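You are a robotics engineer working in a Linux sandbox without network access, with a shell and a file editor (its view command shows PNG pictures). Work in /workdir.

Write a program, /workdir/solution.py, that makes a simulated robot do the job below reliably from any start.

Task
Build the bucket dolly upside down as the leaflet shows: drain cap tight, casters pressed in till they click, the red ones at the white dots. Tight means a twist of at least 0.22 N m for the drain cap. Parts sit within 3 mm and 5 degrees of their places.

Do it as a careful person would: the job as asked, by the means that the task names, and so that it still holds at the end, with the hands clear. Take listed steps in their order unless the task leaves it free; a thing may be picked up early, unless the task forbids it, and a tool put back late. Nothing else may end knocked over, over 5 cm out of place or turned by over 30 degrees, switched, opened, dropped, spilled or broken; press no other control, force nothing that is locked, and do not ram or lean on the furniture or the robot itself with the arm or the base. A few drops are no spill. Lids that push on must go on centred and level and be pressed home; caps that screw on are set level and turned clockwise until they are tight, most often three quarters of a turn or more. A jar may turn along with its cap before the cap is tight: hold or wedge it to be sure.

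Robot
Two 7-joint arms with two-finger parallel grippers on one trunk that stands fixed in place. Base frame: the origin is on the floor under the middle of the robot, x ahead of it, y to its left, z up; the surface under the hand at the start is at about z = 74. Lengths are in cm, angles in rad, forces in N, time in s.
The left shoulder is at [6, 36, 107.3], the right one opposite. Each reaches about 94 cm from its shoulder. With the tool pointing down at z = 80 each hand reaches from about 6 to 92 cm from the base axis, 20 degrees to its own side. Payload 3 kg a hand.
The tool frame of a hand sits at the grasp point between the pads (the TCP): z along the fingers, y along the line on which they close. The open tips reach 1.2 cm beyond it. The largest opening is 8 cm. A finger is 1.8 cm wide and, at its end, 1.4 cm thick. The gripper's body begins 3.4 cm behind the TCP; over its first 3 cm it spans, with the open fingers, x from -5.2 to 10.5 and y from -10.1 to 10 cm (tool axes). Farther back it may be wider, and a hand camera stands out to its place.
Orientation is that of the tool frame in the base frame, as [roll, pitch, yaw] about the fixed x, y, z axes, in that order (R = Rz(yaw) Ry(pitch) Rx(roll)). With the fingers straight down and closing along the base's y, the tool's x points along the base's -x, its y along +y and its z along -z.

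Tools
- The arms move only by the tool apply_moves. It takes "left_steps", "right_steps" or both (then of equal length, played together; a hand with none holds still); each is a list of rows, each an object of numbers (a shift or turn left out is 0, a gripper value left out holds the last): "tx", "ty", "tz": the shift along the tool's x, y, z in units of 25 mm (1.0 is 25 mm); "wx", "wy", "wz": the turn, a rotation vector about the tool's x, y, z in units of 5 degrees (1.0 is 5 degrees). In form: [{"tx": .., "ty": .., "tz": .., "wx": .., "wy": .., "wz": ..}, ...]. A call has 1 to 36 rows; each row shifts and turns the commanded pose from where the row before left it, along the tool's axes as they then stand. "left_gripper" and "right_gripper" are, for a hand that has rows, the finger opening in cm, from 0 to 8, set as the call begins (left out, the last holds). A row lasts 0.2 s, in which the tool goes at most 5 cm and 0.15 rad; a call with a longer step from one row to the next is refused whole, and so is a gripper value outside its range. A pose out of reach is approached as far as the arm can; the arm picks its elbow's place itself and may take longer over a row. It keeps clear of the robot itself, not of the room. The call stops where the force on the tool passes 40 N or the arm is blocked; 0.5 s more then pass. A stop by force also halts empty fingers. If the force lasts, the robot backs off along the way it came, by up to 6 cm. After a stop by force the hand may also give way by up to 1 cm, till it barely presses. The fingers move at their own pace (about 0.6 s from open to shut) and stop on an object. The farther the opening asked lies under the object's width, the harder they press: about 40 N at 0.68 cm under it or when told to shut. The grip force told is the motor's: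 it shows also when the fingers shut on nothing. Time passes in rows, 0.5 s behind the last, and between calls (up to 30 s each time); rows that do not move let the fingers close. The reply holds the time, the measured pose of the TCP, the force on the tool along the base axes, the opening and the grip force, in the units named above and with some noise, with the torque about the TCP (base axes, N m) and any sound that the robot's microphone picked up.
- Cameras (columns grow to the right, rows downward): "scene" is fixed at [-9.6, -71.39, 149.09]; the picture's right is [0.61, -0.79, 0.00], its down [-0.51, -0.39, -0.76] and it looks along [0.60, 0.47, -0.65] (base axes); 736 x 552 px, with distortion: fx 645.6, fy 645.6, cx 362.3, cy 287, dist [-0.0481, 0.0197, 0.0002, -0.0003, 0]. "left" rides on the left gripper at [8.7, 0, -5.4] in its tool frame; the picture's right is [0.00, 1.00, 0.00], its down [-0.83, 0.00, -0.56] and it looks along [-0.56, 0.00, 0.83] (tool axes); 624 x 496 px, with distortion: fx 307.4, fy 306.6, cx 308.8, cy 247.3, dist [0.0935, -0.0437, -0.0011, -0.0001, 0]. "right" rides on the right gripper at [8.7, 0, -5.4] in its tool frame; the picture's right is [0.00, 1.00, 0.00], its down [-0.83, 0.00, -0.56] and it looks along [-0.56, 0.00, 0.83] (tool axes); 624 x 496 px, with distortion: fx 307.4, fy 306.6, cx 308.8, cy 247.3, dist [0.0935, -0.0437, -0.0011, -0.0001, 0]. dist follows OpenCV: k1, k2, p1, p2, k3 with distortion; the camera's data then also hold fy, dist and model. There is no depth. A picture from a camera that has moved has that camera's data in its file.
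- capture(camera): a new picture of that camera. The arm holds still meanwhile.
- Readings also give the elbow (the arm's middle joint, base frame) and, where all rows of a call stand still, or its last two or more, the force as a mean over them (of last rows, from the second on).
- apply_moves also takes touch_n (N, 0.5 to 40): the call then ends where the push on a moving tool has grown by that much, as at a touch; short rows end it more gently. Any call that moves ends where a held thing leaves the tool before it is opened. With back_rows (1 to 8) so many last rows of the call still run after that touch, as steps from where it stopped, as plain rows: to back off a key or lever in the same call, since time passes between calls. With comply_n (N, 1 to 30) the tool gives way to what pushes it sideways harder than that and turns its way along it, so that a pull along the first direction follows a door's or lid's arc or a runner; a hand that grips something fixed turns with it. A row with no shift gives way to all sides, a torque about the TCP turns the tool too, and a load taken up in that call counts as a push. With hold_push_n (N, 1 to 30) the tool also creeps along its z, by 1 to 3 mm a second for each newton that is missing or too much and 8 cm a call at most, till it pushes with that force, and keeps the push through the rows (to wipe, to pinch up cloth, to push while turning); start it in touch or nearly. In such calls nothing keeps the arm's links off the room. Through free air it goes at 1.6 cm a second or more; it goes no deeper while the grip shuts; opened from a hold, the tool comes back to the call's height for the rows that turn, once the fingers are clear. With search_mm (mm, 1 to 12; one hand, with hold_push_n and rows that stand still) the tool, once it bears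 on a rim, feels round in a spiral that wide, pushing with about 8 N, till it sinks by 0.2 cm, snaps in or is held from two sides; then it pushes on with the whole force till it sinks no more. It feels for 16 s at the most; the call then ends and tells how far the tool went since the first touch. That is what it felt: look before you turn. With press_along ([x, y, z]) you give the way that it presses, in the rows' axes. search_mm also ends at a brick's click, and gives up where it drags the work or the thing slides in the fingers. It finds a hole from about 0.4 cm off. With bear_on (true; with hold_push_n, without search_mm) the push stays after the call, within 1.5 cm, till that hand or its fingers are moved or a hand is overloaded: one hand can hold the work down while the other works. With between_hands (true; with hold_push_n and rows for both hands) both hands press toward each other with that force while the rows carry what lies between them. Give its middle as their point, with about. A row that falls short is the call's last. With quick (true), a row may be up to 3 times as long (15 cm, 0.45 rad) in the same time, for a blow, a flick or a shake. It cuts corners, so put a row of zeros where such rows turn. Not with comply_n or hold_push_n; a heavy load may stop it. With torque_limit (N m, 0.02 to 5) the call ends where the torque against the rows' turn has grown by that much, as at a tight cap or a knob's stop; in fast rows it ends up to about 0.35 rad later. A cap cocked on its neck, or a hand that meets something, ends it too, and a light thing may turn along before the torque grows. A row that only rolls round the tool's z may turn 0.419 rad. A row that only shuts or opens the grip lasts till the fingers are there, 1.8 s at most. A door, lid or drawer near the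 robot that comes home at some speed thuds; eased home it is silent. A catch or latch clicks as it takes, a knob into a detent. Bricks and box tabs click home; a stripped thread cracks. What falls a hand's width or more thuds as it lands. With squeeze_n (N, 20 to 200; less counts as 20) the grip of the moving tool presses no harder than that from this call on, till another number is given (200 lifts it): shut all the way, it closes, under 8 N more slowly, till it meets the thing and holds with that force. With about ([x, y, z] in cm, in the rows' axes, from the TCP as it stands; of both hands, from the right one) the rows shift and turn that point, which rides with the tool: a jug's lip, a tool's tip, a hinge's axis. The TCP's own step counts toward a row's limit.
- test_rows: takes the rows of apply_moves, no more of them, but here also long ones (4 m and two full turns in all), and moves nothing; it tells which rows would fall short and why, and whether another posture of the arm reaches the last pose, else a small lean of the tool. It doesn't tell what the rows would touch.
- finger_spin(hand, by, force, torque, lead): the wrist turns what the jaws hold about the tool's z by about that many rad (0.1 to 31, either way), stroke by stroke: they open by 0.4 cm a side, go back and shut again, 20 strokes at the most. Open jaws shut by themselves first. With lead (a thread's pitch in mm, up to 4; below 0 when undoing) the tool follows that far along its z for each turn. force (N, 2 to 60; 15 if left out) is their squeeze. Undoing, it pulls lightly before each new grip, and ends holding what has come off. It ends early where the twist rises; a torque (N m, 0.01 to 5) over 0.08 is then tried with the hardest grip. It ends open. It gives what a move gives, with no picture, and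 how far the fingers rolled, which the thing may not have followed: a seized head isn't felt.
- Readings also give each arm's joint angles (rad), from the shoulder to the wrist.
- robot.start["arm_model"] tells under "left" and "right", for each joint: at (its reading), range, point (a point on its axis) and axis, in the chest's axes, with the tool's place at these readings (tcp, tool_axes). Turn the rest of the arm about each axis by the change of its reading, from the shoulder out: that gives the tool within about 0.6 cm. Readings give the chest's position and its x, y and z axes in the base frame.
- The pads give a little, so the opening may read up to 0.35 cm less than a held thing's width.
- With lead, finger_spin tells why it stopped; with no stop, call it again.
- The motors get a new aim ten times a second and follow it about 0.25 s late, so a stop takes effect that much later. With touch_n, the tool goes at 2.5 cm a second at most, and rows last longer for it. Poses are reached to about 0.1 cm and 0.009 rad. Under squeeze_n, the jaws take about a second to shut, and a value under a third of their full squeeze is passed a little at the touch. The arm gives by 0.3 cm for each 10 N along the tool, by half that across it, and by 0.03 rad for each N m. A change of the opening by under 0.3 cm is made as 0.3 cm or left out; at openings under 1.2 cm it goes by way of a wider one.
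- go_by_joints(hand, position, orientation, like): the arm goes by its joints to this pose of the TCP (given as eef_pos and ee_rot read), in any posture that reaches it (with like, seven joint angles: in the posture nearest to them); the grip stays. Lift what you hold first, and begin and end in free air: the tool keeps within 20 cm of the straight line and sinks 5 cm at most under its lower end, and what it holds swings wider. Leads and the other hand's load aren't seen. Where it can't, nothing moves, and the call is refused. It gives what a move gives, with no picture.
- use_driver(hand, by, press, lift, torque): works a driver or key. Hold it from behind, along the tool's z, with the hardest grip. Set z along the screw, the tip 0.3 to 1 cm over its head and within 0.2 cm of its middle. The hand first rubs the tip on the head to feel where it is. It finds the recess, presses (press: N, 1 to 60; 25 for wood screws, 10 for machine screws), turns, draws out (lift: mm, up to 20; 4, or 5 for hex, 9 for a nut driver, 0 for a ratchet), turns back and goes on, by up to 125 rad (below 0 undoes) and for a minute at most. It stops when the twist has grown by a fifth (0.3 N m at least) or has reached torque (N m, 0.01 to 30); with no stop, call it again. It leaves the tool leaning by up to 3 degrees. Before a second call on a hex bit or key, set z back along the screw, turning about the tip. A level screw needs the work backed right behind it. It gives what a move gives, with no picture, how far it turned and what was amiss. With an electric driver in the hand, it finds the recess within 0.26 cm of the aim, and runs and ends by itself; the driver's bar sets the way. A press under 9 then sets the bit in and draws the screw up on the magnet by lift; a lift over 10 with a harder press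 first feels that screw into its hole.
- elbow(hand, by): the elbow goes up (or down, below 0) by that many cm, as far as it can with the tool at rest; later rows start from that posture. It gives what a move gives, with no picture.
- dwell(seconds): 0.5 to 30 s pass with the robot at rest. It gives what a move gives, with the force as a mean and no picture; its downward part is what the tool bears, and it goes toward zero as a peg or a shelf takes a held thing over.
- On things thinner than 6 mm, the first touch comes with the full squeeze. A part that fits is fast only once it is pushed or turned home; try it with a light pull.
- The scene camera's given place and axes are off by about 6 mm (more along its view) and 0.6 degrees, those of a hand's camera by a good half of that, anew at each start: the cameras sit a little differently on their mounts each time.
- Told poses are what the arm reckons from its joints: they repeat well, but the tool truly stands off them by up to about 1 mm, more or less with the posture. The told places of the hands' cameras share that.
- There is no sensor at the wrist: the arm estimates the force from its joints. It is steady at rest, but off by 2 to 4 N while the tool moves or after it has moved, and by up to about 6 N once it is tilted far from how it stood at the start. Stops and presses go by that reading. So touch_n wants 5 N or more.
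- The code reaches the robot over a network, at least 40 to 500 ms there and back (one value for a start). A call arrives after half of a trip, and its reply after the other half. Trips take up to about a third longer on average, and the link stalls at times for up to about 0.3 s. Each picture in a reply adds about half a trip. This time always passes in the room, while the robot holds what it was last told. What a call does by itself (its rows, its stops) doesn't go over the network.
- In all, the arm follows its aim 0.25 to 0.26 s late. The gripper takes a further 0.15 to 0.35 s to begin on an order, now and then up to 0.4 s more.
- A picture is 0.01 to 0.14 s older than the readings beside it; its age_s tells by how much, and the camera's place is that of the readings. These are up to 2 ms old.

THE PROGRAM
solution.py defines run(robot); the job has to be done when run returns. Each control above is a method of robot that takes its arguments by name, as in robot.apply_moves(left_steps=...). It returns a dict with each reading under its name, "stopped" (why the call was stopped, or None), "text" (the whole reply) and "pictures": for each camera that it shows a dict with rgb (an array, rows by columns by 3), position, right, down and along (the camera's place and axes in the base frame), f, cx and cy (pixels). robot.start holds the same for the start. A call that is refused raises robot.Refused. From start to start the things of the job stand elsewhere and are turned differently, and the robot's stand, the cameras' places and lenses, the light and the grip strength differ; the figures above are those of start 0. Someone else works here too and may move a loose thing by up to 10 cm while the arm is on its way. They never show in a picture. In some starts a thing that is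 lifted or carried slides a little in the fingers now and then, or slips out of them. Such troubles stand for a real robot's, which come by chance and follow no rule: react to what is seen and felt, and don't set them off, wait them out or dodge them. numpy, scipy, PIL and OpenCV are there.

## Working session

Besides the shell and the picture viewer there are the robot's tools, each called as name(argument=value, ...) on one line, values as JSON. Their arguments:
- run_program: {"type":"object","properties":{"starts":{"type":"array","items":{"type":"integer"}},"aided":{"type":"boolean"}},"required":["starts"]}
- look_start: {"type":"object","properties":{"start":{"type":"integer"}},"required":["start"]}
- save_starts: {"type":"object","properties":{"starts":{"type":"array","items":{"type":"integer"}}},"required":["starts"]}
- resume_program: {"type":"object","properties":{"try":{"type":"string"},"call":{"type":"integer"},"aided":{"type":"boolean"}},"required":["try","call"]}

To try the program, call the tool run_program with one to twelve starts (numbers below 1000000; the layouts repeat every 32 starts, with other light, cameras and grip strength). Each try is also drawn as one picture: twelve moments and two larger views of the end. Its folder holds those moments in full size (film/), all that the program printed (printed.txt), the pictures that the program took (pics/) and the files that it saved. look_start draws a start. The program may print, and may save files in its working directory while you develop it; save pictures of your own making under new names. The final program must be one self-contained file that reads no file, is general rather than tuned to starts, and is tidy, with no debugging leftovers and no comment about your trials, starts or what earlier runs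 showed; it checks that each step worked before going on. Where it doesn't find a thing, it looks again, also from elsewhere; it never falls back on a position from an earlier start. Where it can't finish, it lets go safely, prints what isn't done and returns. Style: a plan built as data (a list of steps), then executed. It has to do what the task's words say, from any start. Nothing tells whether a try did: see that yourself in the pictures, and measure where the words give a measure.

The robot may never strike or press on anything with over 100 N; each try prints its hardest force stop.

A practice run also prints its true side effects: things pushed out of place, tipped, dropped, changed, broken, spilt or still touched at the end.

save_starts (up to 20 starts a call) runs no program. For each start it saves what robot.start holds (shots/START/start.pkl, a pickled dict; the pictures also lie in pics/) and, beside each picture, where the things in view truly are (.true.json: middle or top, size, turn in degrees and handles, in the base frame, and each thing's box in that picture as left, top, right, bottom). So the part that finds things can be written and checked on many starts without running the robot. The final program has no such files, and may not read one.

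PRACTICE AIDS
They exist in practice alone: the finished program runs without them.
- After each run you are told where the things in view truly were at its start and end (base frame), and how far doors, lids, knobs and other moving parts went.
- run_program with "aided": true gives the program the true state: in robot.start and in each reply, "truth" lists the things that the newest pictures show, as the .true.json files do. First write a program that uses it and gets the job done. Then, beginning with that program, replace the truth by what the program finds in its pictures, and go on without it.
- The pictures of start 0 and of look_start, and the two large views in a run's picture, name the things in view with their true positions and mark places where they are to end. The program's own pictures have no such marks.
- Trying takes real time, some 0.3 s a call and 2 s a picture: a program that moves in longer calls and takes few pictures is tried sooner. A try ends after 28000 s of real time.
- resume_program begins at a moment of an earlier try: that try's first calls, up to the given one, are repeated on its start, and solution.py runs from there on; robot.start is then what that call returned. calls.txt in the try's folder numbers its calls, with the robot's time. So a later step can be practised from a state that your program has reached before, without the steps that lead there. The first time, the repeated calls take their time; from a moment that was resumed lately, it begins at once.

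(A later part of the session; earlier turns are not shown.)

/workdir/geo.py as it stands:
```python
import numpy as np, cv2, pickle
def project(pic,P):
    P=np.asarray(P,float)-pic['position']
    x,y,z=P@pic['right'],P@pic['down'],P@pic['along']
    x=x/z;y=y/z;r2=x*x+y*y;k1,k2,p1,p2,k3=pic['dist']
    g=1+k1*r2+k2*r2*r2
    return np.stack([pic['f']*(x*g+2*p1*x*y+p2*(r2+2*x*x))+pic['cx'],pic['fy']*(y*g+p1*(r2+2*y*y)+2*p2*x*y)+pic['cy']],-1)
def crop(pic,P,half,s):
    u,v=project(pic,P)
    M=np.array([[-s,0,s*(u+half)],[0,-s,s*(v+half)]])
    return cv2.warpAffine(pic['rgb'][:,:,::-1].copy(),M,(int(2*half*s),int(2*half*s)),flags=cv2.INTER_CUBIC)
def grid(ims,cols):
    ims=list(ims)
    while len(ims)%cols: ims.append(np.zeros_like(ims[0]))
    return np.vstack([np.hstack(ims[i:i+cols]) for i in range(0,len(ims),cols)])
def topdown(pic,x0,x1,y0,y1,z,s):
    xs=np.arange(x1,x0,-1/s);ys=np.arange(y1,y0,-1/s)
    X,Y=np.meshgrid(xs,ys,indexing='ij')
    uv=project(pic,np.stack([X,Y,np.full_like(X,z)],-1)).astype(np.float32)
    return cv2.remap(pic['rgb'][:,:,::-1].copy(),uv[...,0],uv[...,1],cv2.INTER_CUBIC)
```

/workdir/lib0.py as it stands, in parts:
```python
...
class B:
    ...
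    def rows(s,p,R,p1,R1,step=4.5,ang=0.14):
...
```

View /workdir/tmp/a.png

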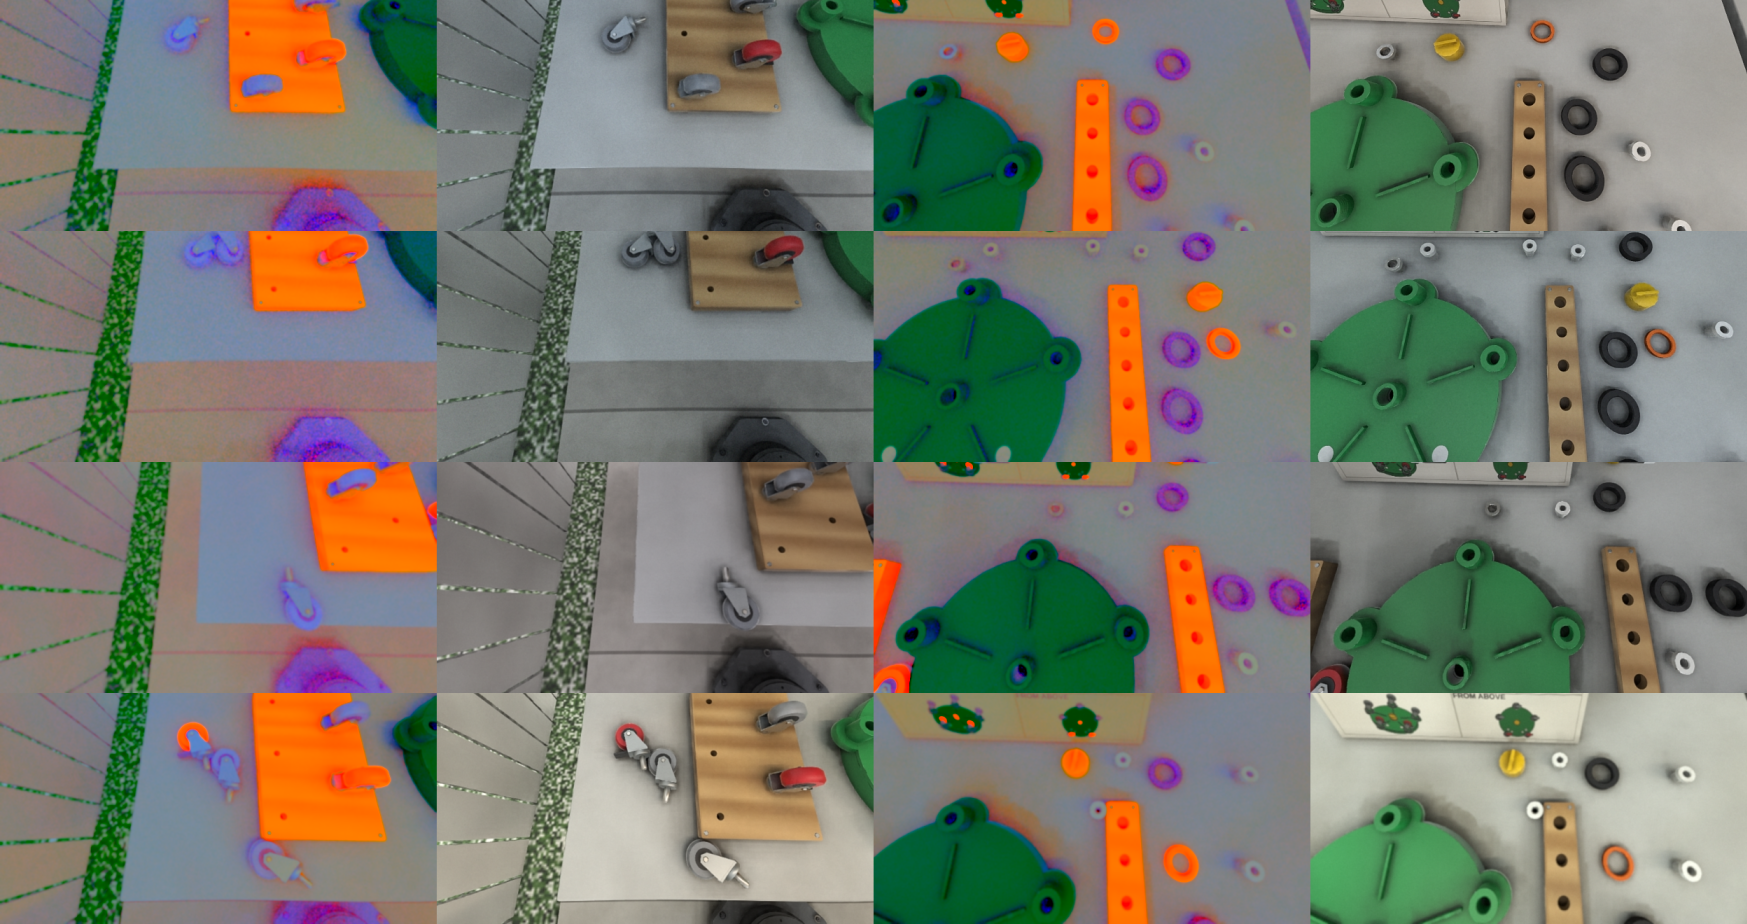

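```bash
mkdir -p /workdir/src; cd /workdir; cat > src/a_geometry.py <<'E'
import itertools
from dataclasses import dataclass, field

import cv2
import numpy as np
from scipy import ndimage
from scipy.spatial.transform import Rotation

# ------------------------------------------------------------------ poses (4 x 4, lengths in cm)

X, Y, Z = np.eye(3)


def unit(v):
    v = np.asarray(v, float)
    return v / np.maximum(np.linalg.norm(v, axis=-1, keepdims=True), 1e-12)


def turn(vector):
    return Rotation.from_rotvec(vector).as_matrix()


def turn_vector(R):
    return Rotation.from_matrix(R).as_rotvec()


def pose(p=(0, 0, 0), R=None):
    T = np.eye(4)
    T[:3, 3] = p
    if R is not None:
        T[:3, :3] = R
    return T


def inverse(T):
    return pose(-T[:3, :3].T @ T[:3, 3], T[:3, :3].T)


def apply(T, points):
    return np.asarray(points, float) @ T[:3, :3].T + T[:3, 3]


def shifted(T, by):
    return pose(T[:3, 3] + by, T[:3, :3])


def angle_between(a, b):
    return float(np.arccos(np.clip(unit(a) @ unit(b), -1, 1)))


def aligning(a, b):
    """The smallest rotation that takes direction a to direction b."""
    axis = np.cross(a, b)
    if np.linalg.norm(axis) < 1e-6:
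        axis = np.cross(a, X if abs(a[0]) < 0.9 else Y)
    return turn(unit(axis) * angle_between(a, b))


def around(count):
    a = np.arange(count) * 2 * np.pi / count
    return np.stack([np.cos(a), np.sin(a), 0 * a], 1)


# ------------------------------------------------------------------ solids and models

SKIN = 0.015  # solids are taken this much smaller when they hide things, so none hides its own rim


def slab(start, way, low, high):
    """The stretch of t over which start + t * way lies between low and high."""
    way = np.where(np.abs(way) < 1e-9, 1e-9, way)
    a, b = (low - start) / way, (high - start) / way
    return np.minimum(a, b), np.maximum(a, b)


class Tube:
    """A cylinder about the z of its frame, bored if inner is over 0."""

    def __init__(self, outer, low, high, inner=0.0, frame=None, stuff=None, rims=(1, 1, 1)):
        self.outer, self.low, self.high, self.inner = outer, low, high, inner
        self.frame = pose() if frame is None else frame
        self.back = inverse(self.frame)
        self.stuff, self.rims = stuff, rims  # rims: weights of the low rim, the high rim, the sides

    def edges(self, eye, spacing):
        found = []
        for radius in filter(None, (self.outer, self.inner)):
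            ring = around(max(10, int(2 * np.pi * radius / spacing)))
            for height, weight in zip((self.low, self.high), self.rims):
                if weight:
                    found.append((ring * radius + height * Z, np.cross(Z, ring), weight))
        far = np.hypot(eye[0], eye[1])
        if far > self.outer and self.rims[2]:
            count = max(1, int((self.high - self.low) / spacing))
            heights = self.low + (np.arange(count) + 0.5) / count * (self.high - self.low)
            for side in (-1, 1):
                a = np.arctan2(eye[1], eye[0]) + side * np.arccos(self.outer / far)
                foot = self.outer * np.array([np.cos(a), np.sin(a), 0])
                found.append((foot + heights[:, None] * Z, np.tile(Z, (count, 1)), self.rims[2]))
        return found

    def crossed(self, start, way):
        """How long the rays run inside the solid."""
        a = np.maximum(way[:, 0] ** 2 + way[:, 1] ** 2, 1e-12)
        middle = -(start[:, 0] * way[:, 0] + start[:, 1] * way[:, 1]) / a
        closest = start[:, 0] ** 2 + start[:, 1] ** 2 - a * middle ** 2
        first, last = slab(start[:, 2], way[:, 2], self.low + SKIN, self.high - SKIN)
        first = np.maximum(first, 0)

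        def within(radius):
            half = np.sqrt(np.maximum(radius ** 2 - closest, 0) / a)
            return np.maximum(np.minimum(last, middle + half) - np.maximum(first, middle - half), 0)

        return within(self.outer - SKIN) - (within(self.inner + SKIN) if self.inner else 0)

    def distance(self, p):
        r = np.hypot(p[..., 0], p[..., 1])
        side = np.maximum(r - self.outer, self.inner - r) if self.inner else r - self.outer
        return box_distance(side, np.maximum(self.low - p[..., 2], p[..., 2] - self.high))

    def surface(self, spacing):
        found = []
        for radius in np.linspace(self.outer, self.inner, 2 + int((self.outer - self.inner) / spacing)):
            ring = around(max(1, int(np.ceil(2 * np.pi * radius / spacing)))) * radius
            steps = int((self.high - self.low) / spacing) if radius == self.outer else 0
            found += [ring + h * Z for h in np.linspace(self.low, self.high, 2 + steps)]
        return np.vstack(found)


class Prism:
    """A convex polygon (anticlockwise) drawn out along the z of its frame."""

    def __init__(self, corners, low, high, frame=None, stuff=None, rims=(1, 1, 1)):
        self.corners = np.c_[np.array(corners, float), np.zeros(len(corners))]
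        self.low, self.high = low, high
        self.frame = pose() if frame is None else frame
        self.back = inverse(self.frame)
        self.stuff, self.rims = stuff, rims
        self.sides = np.roll(self.corners, -1, 0) - self.corners
        self.normals = unit(np.cross(self.sides, Z))
        self.offsets = np.sum(self.normals * self.corners, 1)

    def edges(self, eye, spacing):
        found = []
        for corner, side in zip(self.corners, self.sides):
            lines = ((corner + self.low * Z, side), (corner + self.high * Z, side),
                     (corner + self.low * Z, (self.high - self.low) * Z))
            for (start, way), weight in zip(lines, self.rims):
                count = int(np.linalg.norm(way) / spacing)
                if weight and count:
                    steps = (np.arange(count)[:, None] + 0.5) / count
                    found.append((start + steps * way, np.tile(unit(way), (count, 1)), weight))
        return found

    def crossed(self, start, way):
        first, last = slab(start[:, 2], way[:, 2], self.low + SKIN, self.high - SKIN)
        enter, leave = slab(start @ self.normals.T, way @ self.normals.T, -1e4, self.offsets - SKIN)
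        first = np.maximum(np.maximum(first, 0), enter.max(1))
        return np.maximum(np.minimum(last, leave.min(1)) - first, 0)

    def distance(self, p):
        side = (p @ self.normals.T - self.offsets).max(-1)
        return box_distance(side, np.maximum(self.low - p[..., 2], p[..., 2] - self.high))

    def surface(self, spacing):
        rim = np.vstack([c + s * np.linspace(0, 1, 1 + int(np.linalg.norm(s) / spacing), False)[:, None]
                         for c, s in zip(self.corners, self.sides)])
        low, high = self.corners.min(0), self.corners.max(0)
        face = np.stack(np.meshgrid(*(np.arange(low[i] + spacing / 2, high[i], spacing) for i in (0, 1)), [0]), -1)
        face = face.reshape(-1, 3)
        face = face[(face @ self.normals.T < self.offsets).all(1)]
        heights = np.linspace(self.low, self.high, 2 + int((self.high - self.low) / spacing))
        return np.vstack([rim + h * Z for h in heights] + [face + self.low * Z, face + self.high * Z])


def box_distance(a, b):
    return np.where((a > 0) & (b > 0), np.hypot(a, b), np.maximum(a, b))


def block(x, y, z, **more):
    return Prism([(x[0], y[0]), (x[1], y[0]), (x[1], y[1]), (x[0], y[1])], *z, **more)


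class Model:
    """A rigid thing as a union of solids."""

    def __init__(self, solids, spacing=0.3):
        self.solids, self.spacing = solids, spacing
        self.points = self.surface(2 * spacing)
        self.middle = (self.points.min(0) + self.points.max(0)) / 2
        self.radius = np.linalg.norm(self.points - self.middle, axis=1).max()

    def surface(self, spacing):
        return np.vstack([apply(s.frame, s.surface(spacing)) for s in self.solids])

    def hides(self, points, eye):
        way = unit(eye - points)
        hidden = np.zeros(len(points), bool)
        for s in self.solids:
            hidden |= s.crossed(apply(s.back, points), way @ s.frame[:3, :3]) > SKIN
        return hidden

    def distance(self, points):
        return np.min([s.distance(apply(s.back, points)) for s in self.solids], 0)

    def outline(self, eye, coarse=1.0):
        """Points, tangents and weights of the edges that show from the eye (in the model's frame)."""
        found = [(apply(s.frame, p), t @ s.frame[:3, :3].T, np.full(len(p), w, float))
                 for s in self.solids for p, t, w in s.edges(apply(s.back, eye), self.spacing * coarse)]
        points, tangents, weights = (np.concatenate(column) for column in zip(*found))
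        shown = ~self.hides(points, eye) & (np.abs(np.sum(unit(eye - points) * tangents, 1)) < 0.95)
        return points[shown], tangents[shown], weights[shown]
E
cat > dev.py <<'E'
import sys,pickle,glob,json,time
SRC=sorted(glob.glob('/workdir/src/*.py'))
for _f in SRC: exec(compile(open(_f).read(),_f,'exec'))
np.set_printoptions(precision=2,suppress=True,linewidth=160)
def grid(ims,cols):
    ims=list(ims)
    while len(ims)%cols: ims.append(np.zeros_like(ims[0]))
    return np.vstack([np.hstack(ims[i:i+cols]) for i in range(0,len(ims),cols)])
def rd_pose(r,h): return pose(r[h+'_eef_pos'],Rotation.from_euler('xyz',r[h+'_ee_rot']).as_matrix())
E
python3 -c "
from geo import *
S=pickle.load(open('runs/004_start0/shots.pkl','rb'))
a=topdown(S[0]['pic'],43,80,-26,10,77,20);b=topdown(S[5]['pic'],43,80,-26,10,79,20)
for im in(a,b):
    for x in range(45,80,5): cv2.line(im,(0,(80-x)*20),(10,(80-x)*20),(0,0,255));cv2.putText(im,str(x),(12,(80-x)*20+4),0,.4,(0,0,255))
    for y in range(-25,10,5): cv2.line(im,((10-y)*20,0),((10-y)*20,10),(0,0,255));cv2.putText(im,str(y),((10-y)*20-8,22),0,.4,(0,0,255))
cv2.imwrite('tmp/a.png',np.hstack([a,cv2.resize(cv2.rotate(S[3]['pic']['rgb'][:,:,::-1],cv2.ROTATE_180)[100:400,150:450],(740,740),interpolation=cv2.INTER_CUBIC)]));print(S[0]['pic']['position'])
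"
```

```text
[ 54.67  -7.9  106.6 ]
```

View /workdir/tmp/a.png

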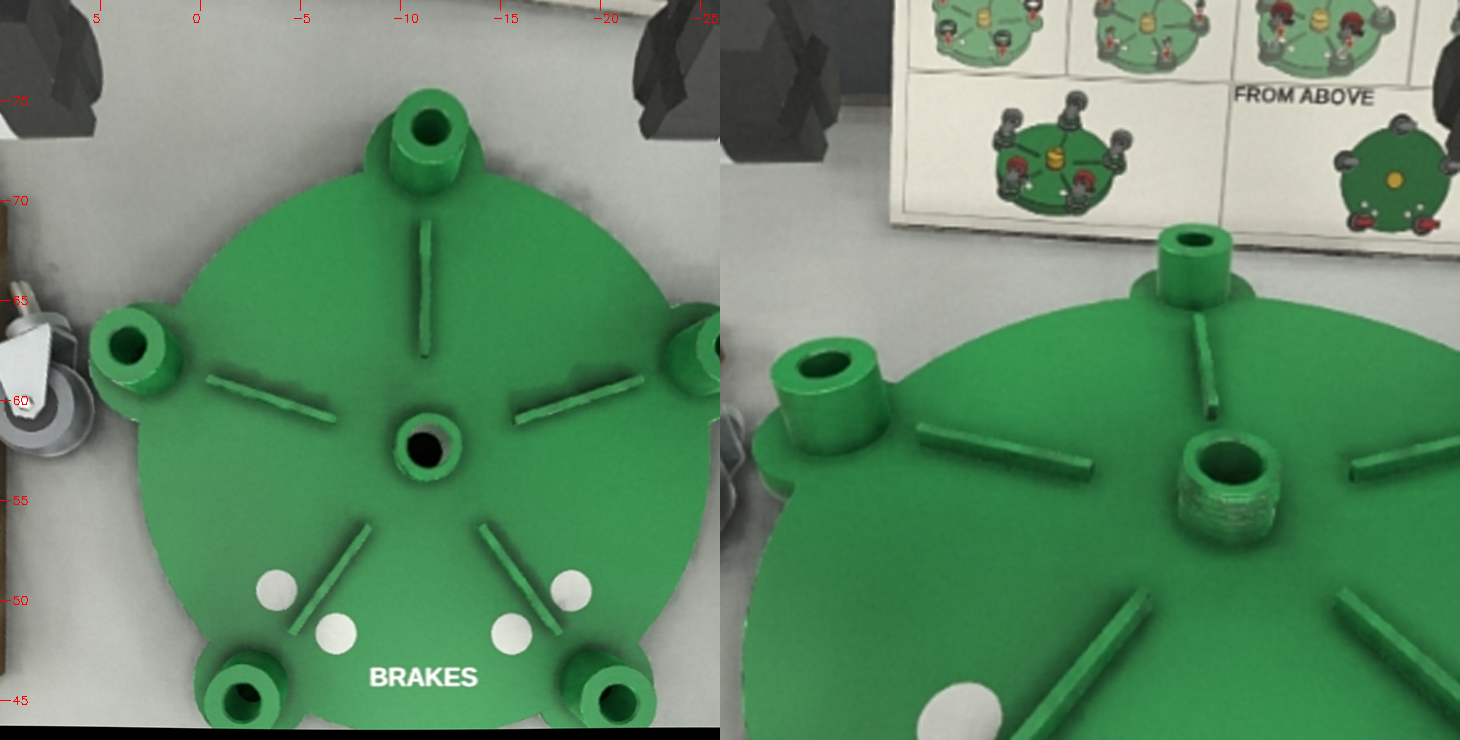

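```bash
cd /workdir; cat > src/c_vision.py <<'E'


# ------------------------------------------------------------------ pictures

class View:
    """A hand camera's picture, undistorted, with its edge maps and the fingers masked."""

    def __init__(self, picture, hand, tool, opening, correction):
        self.hand, self.tool = hand, tool
        self.told = pose(picture["position"], Rotation.from_matrix(
            np.stack([picture["right"], picture["down"], picture["along"]], 1)).as_matrix())
        self.focal = np.array([picture["f"], picture.get("fy", picture["f"])], float)
        self.centre = np.array([picture["cx"], picture["cy"]], float)
        self.correct(correction)
        K = np.array([[self.focal[0], 0, self.centre[0]], [0, self.focal[1], self.centre[1]], [0, 0, 1]])
        height, width = picture["rgb"].shape[:2]
        maps = cv2.initUndistortRectifyMap(K, np.array(picture.get("dist", np.zeros(5)), float), None, K,
                                           (width, height), cv2.CV_32FC1)
        self.rgb = cv2.remap(np.asarray(picture["rgb"], np.float32), *maps, cv2.INTER_CUBIC,
                             borderMode=cv2.BORDER_REPLICATE).clip(0, 255)
        self.clear = ((maps[0] > 3) & (maps[0] < width - 4) & (maps[1] > 3) & (maps[1] < height - 4)).astype(np.uint8)
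        self.clear[:3] = self.clear[-3:] = self.clear[:, :3] = self.clear[:, -3:] = 0
        self.inside = self.clear.copy()
        self.fingers = finger_model(opening, margin=0.1)
        self.clear &= 1 - self.cover(self.fingers, tool, 4)
        self.smooth = cv2.GaussianBlur(self.rgb, (0, 0), 0.7)
        self.du, self.dv = (cv2.Scharr(self.smooth, -1, *d, scale=1 / 32) for d in ((1, 0), (0, 1)))
        self.noise = max(0.7, float(np.median(np.linalg.norm(self.du[::3, ::3], axis=2))))
        self.grains = {}

    def correct(self, correction):
        self.camera = self.told @ correction
        self.eye = self.camera[:3, 3]

    def local(self, points):
        return (np.asarray(points, float) - self.eye) @ self.camera[:3, :3]

    def pixels(self, points):
        p = self.local(points)
        return p[..., :2] / np.maximum(p[..., 2:], 0.5) * self.focal + self.centre

    def scale(self, point):
        """Pixels per cm at a point."""
        return self.focal[0] / max(self.local(point)[2], 0.5)

    def rays(self, pixels):
        flat = (np.asarray(pixels, float) - self.centre) / self.focal
        return unit(np.concatenate([flat, np.ones(flat.shape[:-1] + (1,))], -1) @ self.camera[:3, :3].T)

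    def at_height(self, pixels, height):
        way = self.rays(pixels)
        return self.eye + way * (height - self.eye[2]) / np.minimum(way[..., 2:], -0.05)

    def cover(self, model, T, grow=0):
        """A mask of the pixels that the hulls of a model's solids take."""
        mask = np.zeros(self.rgb.shape[:2], np.uint8)
        for solid in model.solids:
            corners = self.pixels(apply(T @ solid.frame, solid.hull())).clip(-5000, 5000)
            cv2.fillConvexPoly(mask, cv2.convexHull(np.round(corners).astype(np.int32)), 1)
        return cv2.dilate(mask, np.ones((2 * grow + 1,) * 2, np.uint8))

    def shows(self, points, mask=None):
        return sample(self.clear if mask is None else mask, self.pixels(points), cv2.INTER_NEAREST) > 0

    def grain(self, blur):
        """The edges' directions as doubled angles, about 1 long on a sharp edge and 0 where there is none."""
        if blur not in self.grains:
            if blur:
                self.grains[blur] = cv2.GaussianBlur(self.grain(0), (0, 0), blur) * np.hypot(1, blur / 1.2)
            else:
                du, dv = (d - 0.8 * cv2.GaussianBlur(d, (0, 0), 3) for d in (self.du, self.dv))
                uu, vv, uv = (np.einsum("ijk,ijk->ij", a, b) for a, b in ((du, du), (dv, dv), (du, dv)))
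                level = uu + vv + 0.5 * cv2.GaussianBlur(uu + vv, (0, 0), 2.5) + (2.5 * self.noise) ** 2
                self.grains[0] = np.stack([uu - vv, 2 * uv], -1) * (1.3 * self.clear / level)[..., None].astype(np.float32)
        return self.grains[blur]


def sample(image, pixels, how=cv2.INTER_LINEAR):
    """An image's values at pixels of any shape, 0 outside it."""
    flat = np.asarray(pixels, np.float32).reshape(-1, 2)
    padded = np.zeros((-(-(len(flat) + 1) // 256) * 256, 2), np.float32)
    padded[:len(flat)] = flat.clip(-9999, 9999)
    values = cv2.remap(image, padded.reshape(-1, 256, 2), None, how).reshape((len(padded),) + image.shape[2:])
    return values[:len(flat)].reshape(np.shape(pixels)[:-1] + image.shape[2:])


# ------------------------------------------------------------------ fitting models to edges

def seen_edges(model, T, view, others=()):
    """The model's edge points that the view can show: places, pixels, normals in the picture, weights."""
    points, tangents, weights = model.outline(apply(inverse(T), view.eye))
    points, tangents = apply(T, points), tangents @ T[:3, :3].T
    keep = view.shows(points)
    for other, where in others:
        back = inverse(where)
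        keep[keep] = ~other.hides(apply(back, points[keep]), apply(back, view.eye))
    points, tangents = points[keep], tangents[keep]
    pixels = view.pixels(points)
    along = view.pixels(points + 0.01 * tangents) - pixels
    stretch = np.linalg.norm(along, axis=1) / 0.01 / view.focal[0] * view.local(points)[:, 2]
    along = unit(along)
    return points, pixels, np.stack([-along[:, 1], along[:, 0]], 1), weights[keep] * np.minimum(stretch, 1)


def edge_offsets(model, T, view, reach, others=()):
    """For each edge point: its place, the pixels to the nearest strong edge, their change per cm, a weight."""
    points, pixels, normals, weights = seen_edges(model, T, view, others)
    steps = np.arange(-reach - 1, reach + 1.01, 0.5)
    line = pixels[:, None] + steps[None, :, None] * normals[:, None]
    du, dv = sample(view.du, line), sample(view.dv, line)
    nu, nv = normals[:, 0, None, None], normals[:, 1, None, None]
    across, lengthwise = np.linalg.norm(du * nu + dv * nv, axis=2), np.linalg.norm(dv * nu - du * nv, axis=2)
    before, here, after = across[:, :-2], across[:, 1:-1], across[:, 2:]
    peaks = (here >= before) & (here > after) & (lengthwise[:, 1:-1] < 0.6 * here) & (here > 1.5 * view.noise)
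    merit = peaks * np.sqrt(here) * np.exp(-0.5 * (steps[1:-1] / (0.6 * reach)) ** 2)
    pick = np.arange(len(points)), merit.argmax(1)
    offsets = steps[1:-1][pick[1]] + 0.25 * (after - before)[pick] / np.maximum((2 * here - before - after)[pick], 1e-6)
    weights = weights * peaks[pick] * here[pick] / (here[pick] + 5 * view.noise)
    p = view.local(points)
    slope = normals * view.focal / p[:, 2:]
    slope = np.c_[slope, -np.sum(slope * p[:, :2], 1) / p[:, 2]] @ view.camera[:3, :3].T
    return points, np.where(weights > 0, offsets, 0), slope, weights


def robust(offsets, reach):
    return 1 / (1 + (offsets / max(0.6, 0.35 * reach)) ** 2) ** 2


def solve_edges(rows, offsets, weights, reach, stiffness, drift):
    """Robust least squares for a step; stiffness pulls the total (drift + step) back to zero."""
    step = np.zeros(rows.shape[1])
    for _ in range(4):
        w = 0.25 * weights * robust(offsets - rows @ step, reach)
        step = np.linalg.solve((rows.T * w) @ rows + np.diag(stiffness + 1e-3), (rows.T * w) @ offsets - stiffness * drift)
    return step


def stepped(T, step, pivot):
    R = turn(step[3:])
    return pose(pivot + R @ (T[:3, 3] - pivot) + step[:3], R @ T[:3, :3])


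FREE = (3, 3, 3, 0.5, 0.5, 0.5)
LEVEL = (3, 3, 0.5, 1e-4, 1e-4, 0.5)
SEATED = (3, 3, 0.01, 1e-4, 1e-4, 0.5)


def fit(model, T, views, spread=FREE, reaches=(5, 3, 2, 1.5), others=()):
    """Moves a pose till the model's edges lie on the pictures' edges; spread is how far it may be off."""
    stiffness, drift = 1 / np.array(spread, float) ** 2, np.zeros(6)
    for reach in reaches:
        points, offsets, slopes, weights = (np.concatenate(column) for column in zip(
            *(edge_offsets(model, T, view, reach, others) for view in views)))
        pivot = apply(T, model.middle)
        step = solve_edges(np.c_[slopes, np.cross(points - pivot, slopes)], offsets, weights, reach, stiffness, drift)
        T, drift = stepped(T, step, pivot), drift + step
    return T


def support(model, T, views, others=()):
    """How well the pictures' edges bear out a pose (0 to about 1), and the length of edge in sight."""
    total = length = 0.0
    for view in views:
        _, pixels, normals, weights = seen_edges(model, T, view, others)
        total += np.sum(weights * np.sum(sample(view.grain(0), pixels) * doubled(normals), 1))
        length += weights.sum()
    return total / (length + 10), length * model.spacing


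def doubled(normals):
    return np.stack([normals[..., 0] ** 2 - normals[..., 1] ** 2, 2 * normals[..., 0] * normals[..., 1]], -1)
E
python3 - <<'E'
s=open('/workdir/src/a_geometry.py').read()
s=s.replace('''    def surface(self, spacing):
        found = []
        for radius in np.linspace''','''    def hull(self):
        return np.vstack([around(20) * self.outer + h * Z for h in (self.low, self.high)])

    def surface(self, spacing):
        found = []
        for radius in np.linspace''')
s=s.replace('''    def surface(self, spacing):
        rim = ''','''    def hull(self):
        return np.vstack([self.corners + h * Z for h in (self.low, self.high)])

    def surface(self, spacing):
        rim = ''')
open('/workdir/src/a_geometry.py','w').write(s)
E
cat > src/b_models.py <<'E'


# ------------------------------------------------------------------ the gripper

def finger_model(opening, margin=0.0):
    """The two fingers in the tool's frame."""
    g, m = opening / 2, margin
    solids = []
    for side in (1, -1):
        frame = pose(R=np.stack([side * Y, Z, side * X], 1))
        tip = [(g - m, -1.0), (g + 1.45 + m, -1.0), (g + 1.4 + m, 1.2 + m), (g - m, 1.2 + m)]
        link = [(g + 0.3 - m, -3.4), (g + 2.65 + m, -3.4), (g + 1.45 + m, -0.6), (g + 0.3 - m, -0.6)]
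        solids += [Prism(tip, -0.9 - m, 0.9 + m, frame), Prism(link, -1.05 - m, 1.05 + m, frame)]
    return Model(solids, 0.2)
E
cat >> dev.py <<'E'
def mkview(s,corr=None):
    h=s['hand']; return View(s['pic'],h,rd_pose(s['read'],h),s['read'][h+'_gripper_width'],np.eye(4) if corr is None else corr[h])
def draw(view,items,centre=None,half=80,s=2,masked=False):
    im=view.rgb[:,:,::-1].astype(np.uint8).copy()
    if masked: im[view.clear==0]=im[view.clear==0]//2+np.array([100,0,0],np.uint8)
    if centre is None:
        M=np.array([[-s,0,s*(im.shape[1]-1)],[0,-s,s*(im.shape[0]-1)]],float);size=(int(im.shape[1]*s),int(im.shape[0]*s))
    else:
        u,v=view.pixels(centre);M=np.array([[-s,0,s*(u+half)],[0,-s,s*(v+half)]]);size=(int(2*half*s),)*2
    im=cv2.warpAffine(im,M,size,flags=cv2.INTER_CUBIC)
    for k,(m,T) in enumerate(items):
        p,_,w=m.outline(apply(inverse(T),view.eye))
        for q in view.pixels(apply(T,p))@M[:,:2].T+M[:,2]:
            if np.abs(q).max()<1e4: cv2.circle(im,tuple(np.round(q*8).astype(int)),6,(255,0,255),-1,cv2.LINE_AA,3)
    return im
E
python3 -c "
from dev import *
S=pickle.load(open('runs/004_start0/shots.pkl','rb'))
v=mkview(S[12]); print(inverse(v.tool)@v.camera, v.noise)
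cv2.imwrite('tmp/a.png',draw(v,[(finger_model(8),v.tool)],s=2.5,masked=False)[:520])
"
```

```text
[[-0.   -0.83 -0.56  8.66]
 [ 1.   -0.    0.   -0.06]
 [-0.   -0.56  0.83 -5.35]
 [ 0.    0.    0.    1.  ]] 0.9934836626052856
```

View /workdir/tmp/a.png

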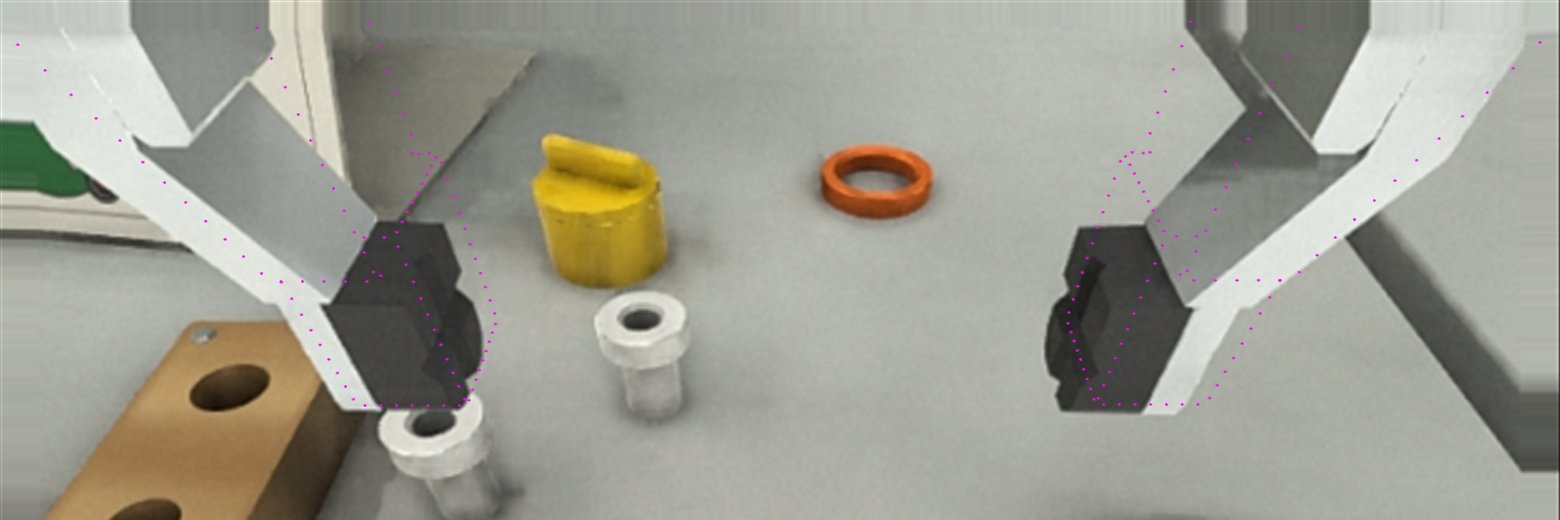

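```bash
cd /workdir; cat >> src/c_vision.py <<'E'


def calibrate(model, T, views, correction, reaches=(8, 5, 3, 2, 1.5, 1.5)):
    """Fits a level thing's pose together with the error of the camera's mount; gives both."""
    stiffness = 1 / np.array(LEVEL + (0.3, 0.3, 0.3, 0.006, 0.006, 0.006)) ** 2
    drift = np.r_[np.zeros(6), correction[:3, 3], turn_vector(correction[:3, :3])]
    for reach in reaches:
        pivot, found = apply(T, model.middle), []
        for view in views:
            view.correct(correction)
            points, offsets, slopes, weights = edge_offsets(model, T, view, reach)
            own = -slopes @ view.camera[:3, :3]
            found.append((np.c_[slopes, np.cross(points - pivot, slopes), own, np.cross(view.local(points), own)],
                          offsets, weights))
        step = solve_edges(*(np.concatenate(column) for column in zip(*found)), reach, stiffness, drift)
        T, drift = stepped(T, step[:6], pivot), drift + step
        correction = correction @ pose(step[6:9], turn(step[9:]))
    for view in views:
        view.correct(correction)
    return T, correction
E
cat >> dev.py <<'E'
def fitdims(make,dims,free,obs,reach=2,iters=3,lam=2.0):
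    """obs: list of (T,view). Gauss-Newton on dims through nearest model point displacement."""
    from scipy.spatial import cKDTree
    for it in range(iters):
        m=make(**dims); rows=[];o=[];w=[]
        alt=[make(**{**dims,k:dims[k]+0.004}) for k in free]
        for T,v in obs:
            P,off,sl,W=edge_offsets(m,T,v,reach)
            if not len(P): continue
            cols=[]
            for a in alt:
                Q=apply(T,a.outline(apply(inverse(T),v.eye))[0]); d,i=cKDTree(Q).query(P)
                cols.append(np.where(d<0.012,np.sum((Q[i]-P)*sl,1)/0.004,0))
            rows.append(np.array(cols).T);o.append(off);w.append(W)
        rows,o,w=map(np.concatenate,(rows,o,w))
        st=solve_edges(rows,o,w,reach,np.full(len(free),lam),np.zeros(len(free)))
        for k,s in zip(free,st): dims[k]=round(float(dims[k]+s),3)
    return dims,np.sqrt(np.sum(w*robust(o,2)*o**2)/np.sum(w*robust(o,2)))
E
cat > tmp/base.py <<'E'
import sys; sys.path.insert(0,'.')
from dev import *
def make(R,ro,ri,top,plate,pr,er,ed,so,si,st,dr,dy,dd,rib0,rib1,ribh,ribw):
    S=[Tube(pr,0,plate,rims=(0,1,0)),Tube(so,plate,st,si,rims=(0,1,1))]
    for k in range(5):
        F=pose(R=turn(Z*k*2*np.pi/5))
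        S+=[Tube(ro,plate,top,ri,F@pose([R,0,0]),rims=(0,1,1)),Tube(er,plate-ed,plate,0,F@pose([R,0,0]),rims=(0,1,0)),block((rib0,rib1),(-ribw,ribw),(plate,plate+ribh),frame=F,rims=(0,.3,0))]
        if k in(2,3): S+=[Tube(dr,plate,plate+.02,0,F@pose([dd,s*dy,0]),rims=(0,2,0)) for s in(-1,1)]
    return Model(S)
d=dict(R=14.4,ro=1.7,ri=.85,top=5.5,plate=2.8,pr=14.3,er=3,ed=.8,so=1.5,si=1,st=5,dr=1,dy=1.85,dd=10.4,rib0=4.5,rib1=11,ribh=.7,ribw=.25)
S=pickle.load(open('runs/004_start0/shots.pkl','rb'))
V={h:[mkview(s) for s in S[:12] if s['hand']==h] for h in('left','right')}
T={h:pose([57.5,-11.2,74]) for h in V};C={h:np.eye(4) for h in V}
for it,reach in enumerate((8,6,4,3,2,2,2,2,2,2)):
    m=make(**d)
    for h in V: T[h],C[h]=calibrate(m,T[h],V[h],C[h],(reach,reach))
    d,e=fitdims(make,d,[k for k in d if k not in('plate','ed','rib0','rib1')],[(T[h],v) for h in V for v in V[h]],reach,1)
print(d,e)
for h in V: print(T[h][:3,3],np.degrees(turn_vector(T[h][:3,:3])),C[h][:3,3],np.degrees(turn_vector(C[h][:3,:3])))
m=make(**d)
for h in V:
    for v in V[h]: print(fit(m,T[h],[v],LEVEL,(2,2))[:3,3]-T[h][:3,3],support(m,T[h],[v]))
pickle.dump(C,open('tmp/C0.pkl','wb'))
cv2.imwrite('tmp/a.png',np.hstack([draw(V['left'][3],[(m,T['left'])],[57.5,-11.2,77],190,2),draw(V['right'][4],[(m,T['right'])],[57.5,-11.2,77],190,2)]))
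E
time python3 tmp/base.py
```

```text
{'R': 14.379, 'ro': 1.716, 'ri': 0.844, 'top': 5.573, 'plate': 2.8, 'pr': 14.237, 'er': 2.97, 'ed': 0.8, 'so': 1.544, 'si': 1.007, 'st': 4.939, 'dr': 1.01, 'dy': 1.826, 'dd': 9.913, 'rib0': 4.5, 'rib1': 11, 'ribh': 0.771, 'ribw': 0.193} 0.29008169113722804
[ 58.01 -10.99  74.74] [ 0.   -0.    0.02] [ 0.13  0.4  -0.22] [-0.43  0.07 -0.04]
[ 57.98 -11.12  74.56] [ 0.   -0.   -0.14] [-0.29  0.18 -0.65] [-0.15 -0.16 -0.2 ]
[ 0.   -0.01 -0.03] (np.float64(0.7599099034930172), np.float64(299.7927157413794))
[ 0.    0.   -0.04] (np.float64(0.7691459997890502), np.float64(251.6360252107614))
[-0.01 -0.01 -0.  ] (np.float64(0.7574384038765516), np.float64(293.5782717297347))
[ 0.    0.01 -0.01] (np.float64(0.7708832703287668), np.float64(251.02202160920274))
[0.01 0.02 0.03] (np.float64(0.7657548379274697), np.float64(293.65451791809016))
[-0.03 -0.    0.09] (np.float64(0.6124067774877432), np.float64(156.92276499951782))
[ 0.01  0.01 -0.04] (np.float64(0.7689256111513799), np.float64(319.2644409609739))
[ 0.03 -0.02 -0.02] (np.float64(0.7735851719033943), np.float64(259.46871573414234))
[-0.02 -0.01 -0.  ] (np.float64(0.7455804827738844), np.float64(297.2540941819618))
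[ 0.02  0.02 -0.02] (np.float64(0.7611455019785902), np.float64(256.3206819623696))
[-0.01 -0.01  0.02] (np.float64(0.7772221324746115), np.float64(245.98938030273735))
[-0.06 -0.    0.1 ] (np.float64(0.5894510050713833), np.float64(173.53185179933368))
real	0m18.475s
user	0m18.446s
sys	0m0.270s
```

View /workdir/tmp/a.png

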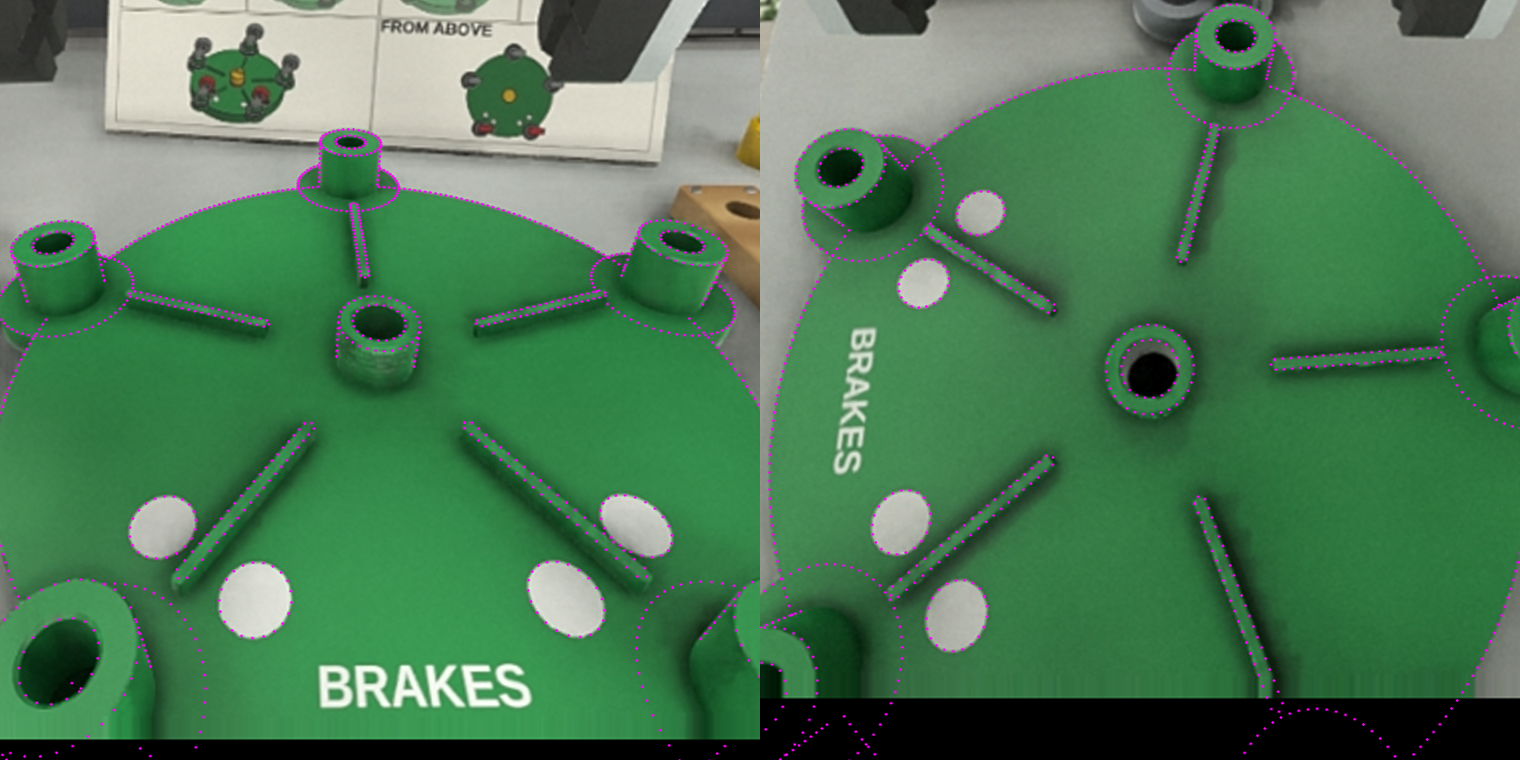

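```bash
cd /workdir; cat > tmp/base2.py <<'E'
exec(open('tmp/base.py').read().split("for it,reach")[0])
d0={'R': 14.379, 'ro': 1.716, 'ri': 0.844, 'top': 5.573, 'plate': 2.8, 'pr': 14.237, 'er': 2.97, 'ed': 0.8, 'so': 1.544, 'si': 1.007, 'st': 4.939, 'dr': 1.01, 'dy': 1.826, 'dd': 9.913, 'rib0': 4.5, 'rib1': 11, 'ribh': 0.771, 'ribw': 0.193}
T={h:pose([58,-11,74.7]) for h in V}
for sc in(1.0,1.008,1.016,1.024):
    d={k:v*sc for k,v in d0.items()}
    m=make(**d)
    for h in V:
        T[h],C[h]=calibrate(m,T[h],V[h],C[h],(5,4,3,2,1.5,1.5,1.5))
        o=np.concatenate([np.c_[edge_offsets(m,T[h],v,1.5)[1::2]] for v in V[h]])
        print(sc,h,T[h][:3,3],T[h][2,3]+d['plate'],C[h][:3,3],np.degrees(turn_vector(C[h][:3,:3])),np.sum(o[:,1]*np.minimum(o[:,0]**2,.5))/o[:,1].sum())
E
time python3 tmp/base2.py
```

```text
1.0 left [ 58.04 -10.99  74.84] 77.64106632606648 [ 0.07  0.18 -0.02] [-0.04 -0.05 -0.  ] 0.3752998524814556
1.0 right [ 57.99 -11.12  74.56] 77.35640919110568 [-0.34  0.08 -0.57] [-0.32  0.   -0.11] 0.2316844945608896
1.008 left [ 58.02 -11.    74.72] 77.54159449607742 [ 0.25  0.41 -0.28] [-0.34 -0.2  -0.25] 0.292030841883902
1.008 right [ 57.97 -11.14  74.53] 77.35197045311156 [-0.27  0.21 -0.86] [-0.15 -0.2  -0.16] 0.16524056023088088
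1.016 left [ 57.97 -11.03  74.68] 77.52022422320435 [ 0.16  0.47 -0.65] [-0.39 -0.01  0.07] 0.16316082883460514
1.016 right [ 57.96 -11.16  74.5 ] 77.34025328927505 [-0.26  0.23 -1.08] [-0.15 -0.21 -0.13] 0.17367192290948072
1.024 left [ 57.96 -11.06  74.64] 77.50933659081713 [ 0.17  0.5  -0.87] [-0.38 -0.03  0.11] 0.16994520530016455
1.024 right [ 57.95 -11.18  74.46] 77.33010531048423 [-0.25  0.26 -1.29] [-0.14 -0.23 -0.11] 0.17875610484185905
real	0m3.667s
user	0m3.777s
sys	0m0.160s
```

```bash
cd /workdir; cat > tmp/parts.py <<'E'
import sys; sys.path.insert(0,'.')
from dev import *
C=pickle.load(open('tmp/C0.pkl','rb'))
S=pickle.load(open('runs/004_start0/shots.pkl','rb'))
V=[mkview(s,C) for s in S]
def flanged(ro,ri,rb,h,hf): return Model([Tube(ro,hf,h,ri),Tube(rb,0,hf,ri,rims=(.3,0,1))],0.15)
def ring(ro,ri,h): return Model([Tube(ro,0,h,ri)],0.15)
def cap(ro,h,fl,fw,fh): return Model([Tube(ro,0,h),block((-fl,fl),(-fw,fw),(h,fh),rims=(0,1,.5))],.15)
ims=[]
for name,mk,d,fixed,p,ii in[('strainer',flanged,dict(ro=1.3,ri=.75,rb=.95,h=2.3,hf=1.7),['h'],pose([59.2,-49.3,74]),(12,13)),
  ('sleeve',flanged,dict(ro=1.22,ri=.55,rb=.8,h=3,hf=2.2),['h'],pose([63.2,-42.7,74]),(14,15)),
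  ('bumper',ring,dict(ro=2.7,ri=1.8,h=1.6),['h'],pose([55,-61.4,74]),(16,17)),
  ('cap',cap,dict(ro=2.1,h=2.8,fl=1.8,fw=.35,fh=3.8),['fh'],pose([80.5,-43,74],turn(Z*1.05)),(18,19)),
  ('gasket',ring,dict(ro=2.2,ri=1.65,h=.8),['h'],pose([86.5,-53.2,74]),(20,21))]:
    vs=[V[i] for i in ii];T=p
    for r in(16,12,8,5,3,3,2,2,2):
        m=mk(**d);T=fit(m,T,vs,LEVEL,(r,r))
        if r<6:d,e=fitdims(mk,d,[k for k in d if k not in fixed],[(T,v) for v in vs],r,1,lam=10)
    print(name,d,round(e,2),T[:3,3],T[:3,3]-p[:3,3])
    ims+=[draw(v,[(mk(**d),T)],T[:3,3]+Z,60,2.5) for v in vs]
cv2.imwrite('tmp/a.png',grid(ims,5))
E
time python3 tmp/parts.py
```

```text
strainer {'ro': 1.311, 'ri': 0.863, 'rb': 0.862, 'h': 2.3, 'hf': 1.549} 0.35 [ 59.11 -49.34  74.07] [-0.09 -0.04  0.07]
sleeve {'ro': 1.273, 'ri': 0.537, 'rb': 0.824, 'h': 3, 'hf': 2.289} 0.28 [ 63.11 -42.81  74.  ] [-0.09 -0.11 -0.  ]
bumper {'ro': 2.708, 'ri': 1.796, 'h': 1.6} 0.31 [ 54.9  -61.42  74.14] [-0.1  -0.02  0.14]
cap {'ro': 2.111, 'h': 2.758, 'fl': 1.755, 'fw': 0.273, 'fh': 3.8} 0.35 [ 81.45 -43.16  74.01] [ 0.95 -0.16  0.01]
gasket {'ro': 2.189, 'ri': 1.676, 'h': 0.8} 0.29 [ 86.33 -53.23  74.09] [-0.17 -0.03  0.09]
real	0m2.187s
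user	0m2.065s
sys	0m0.509s
```

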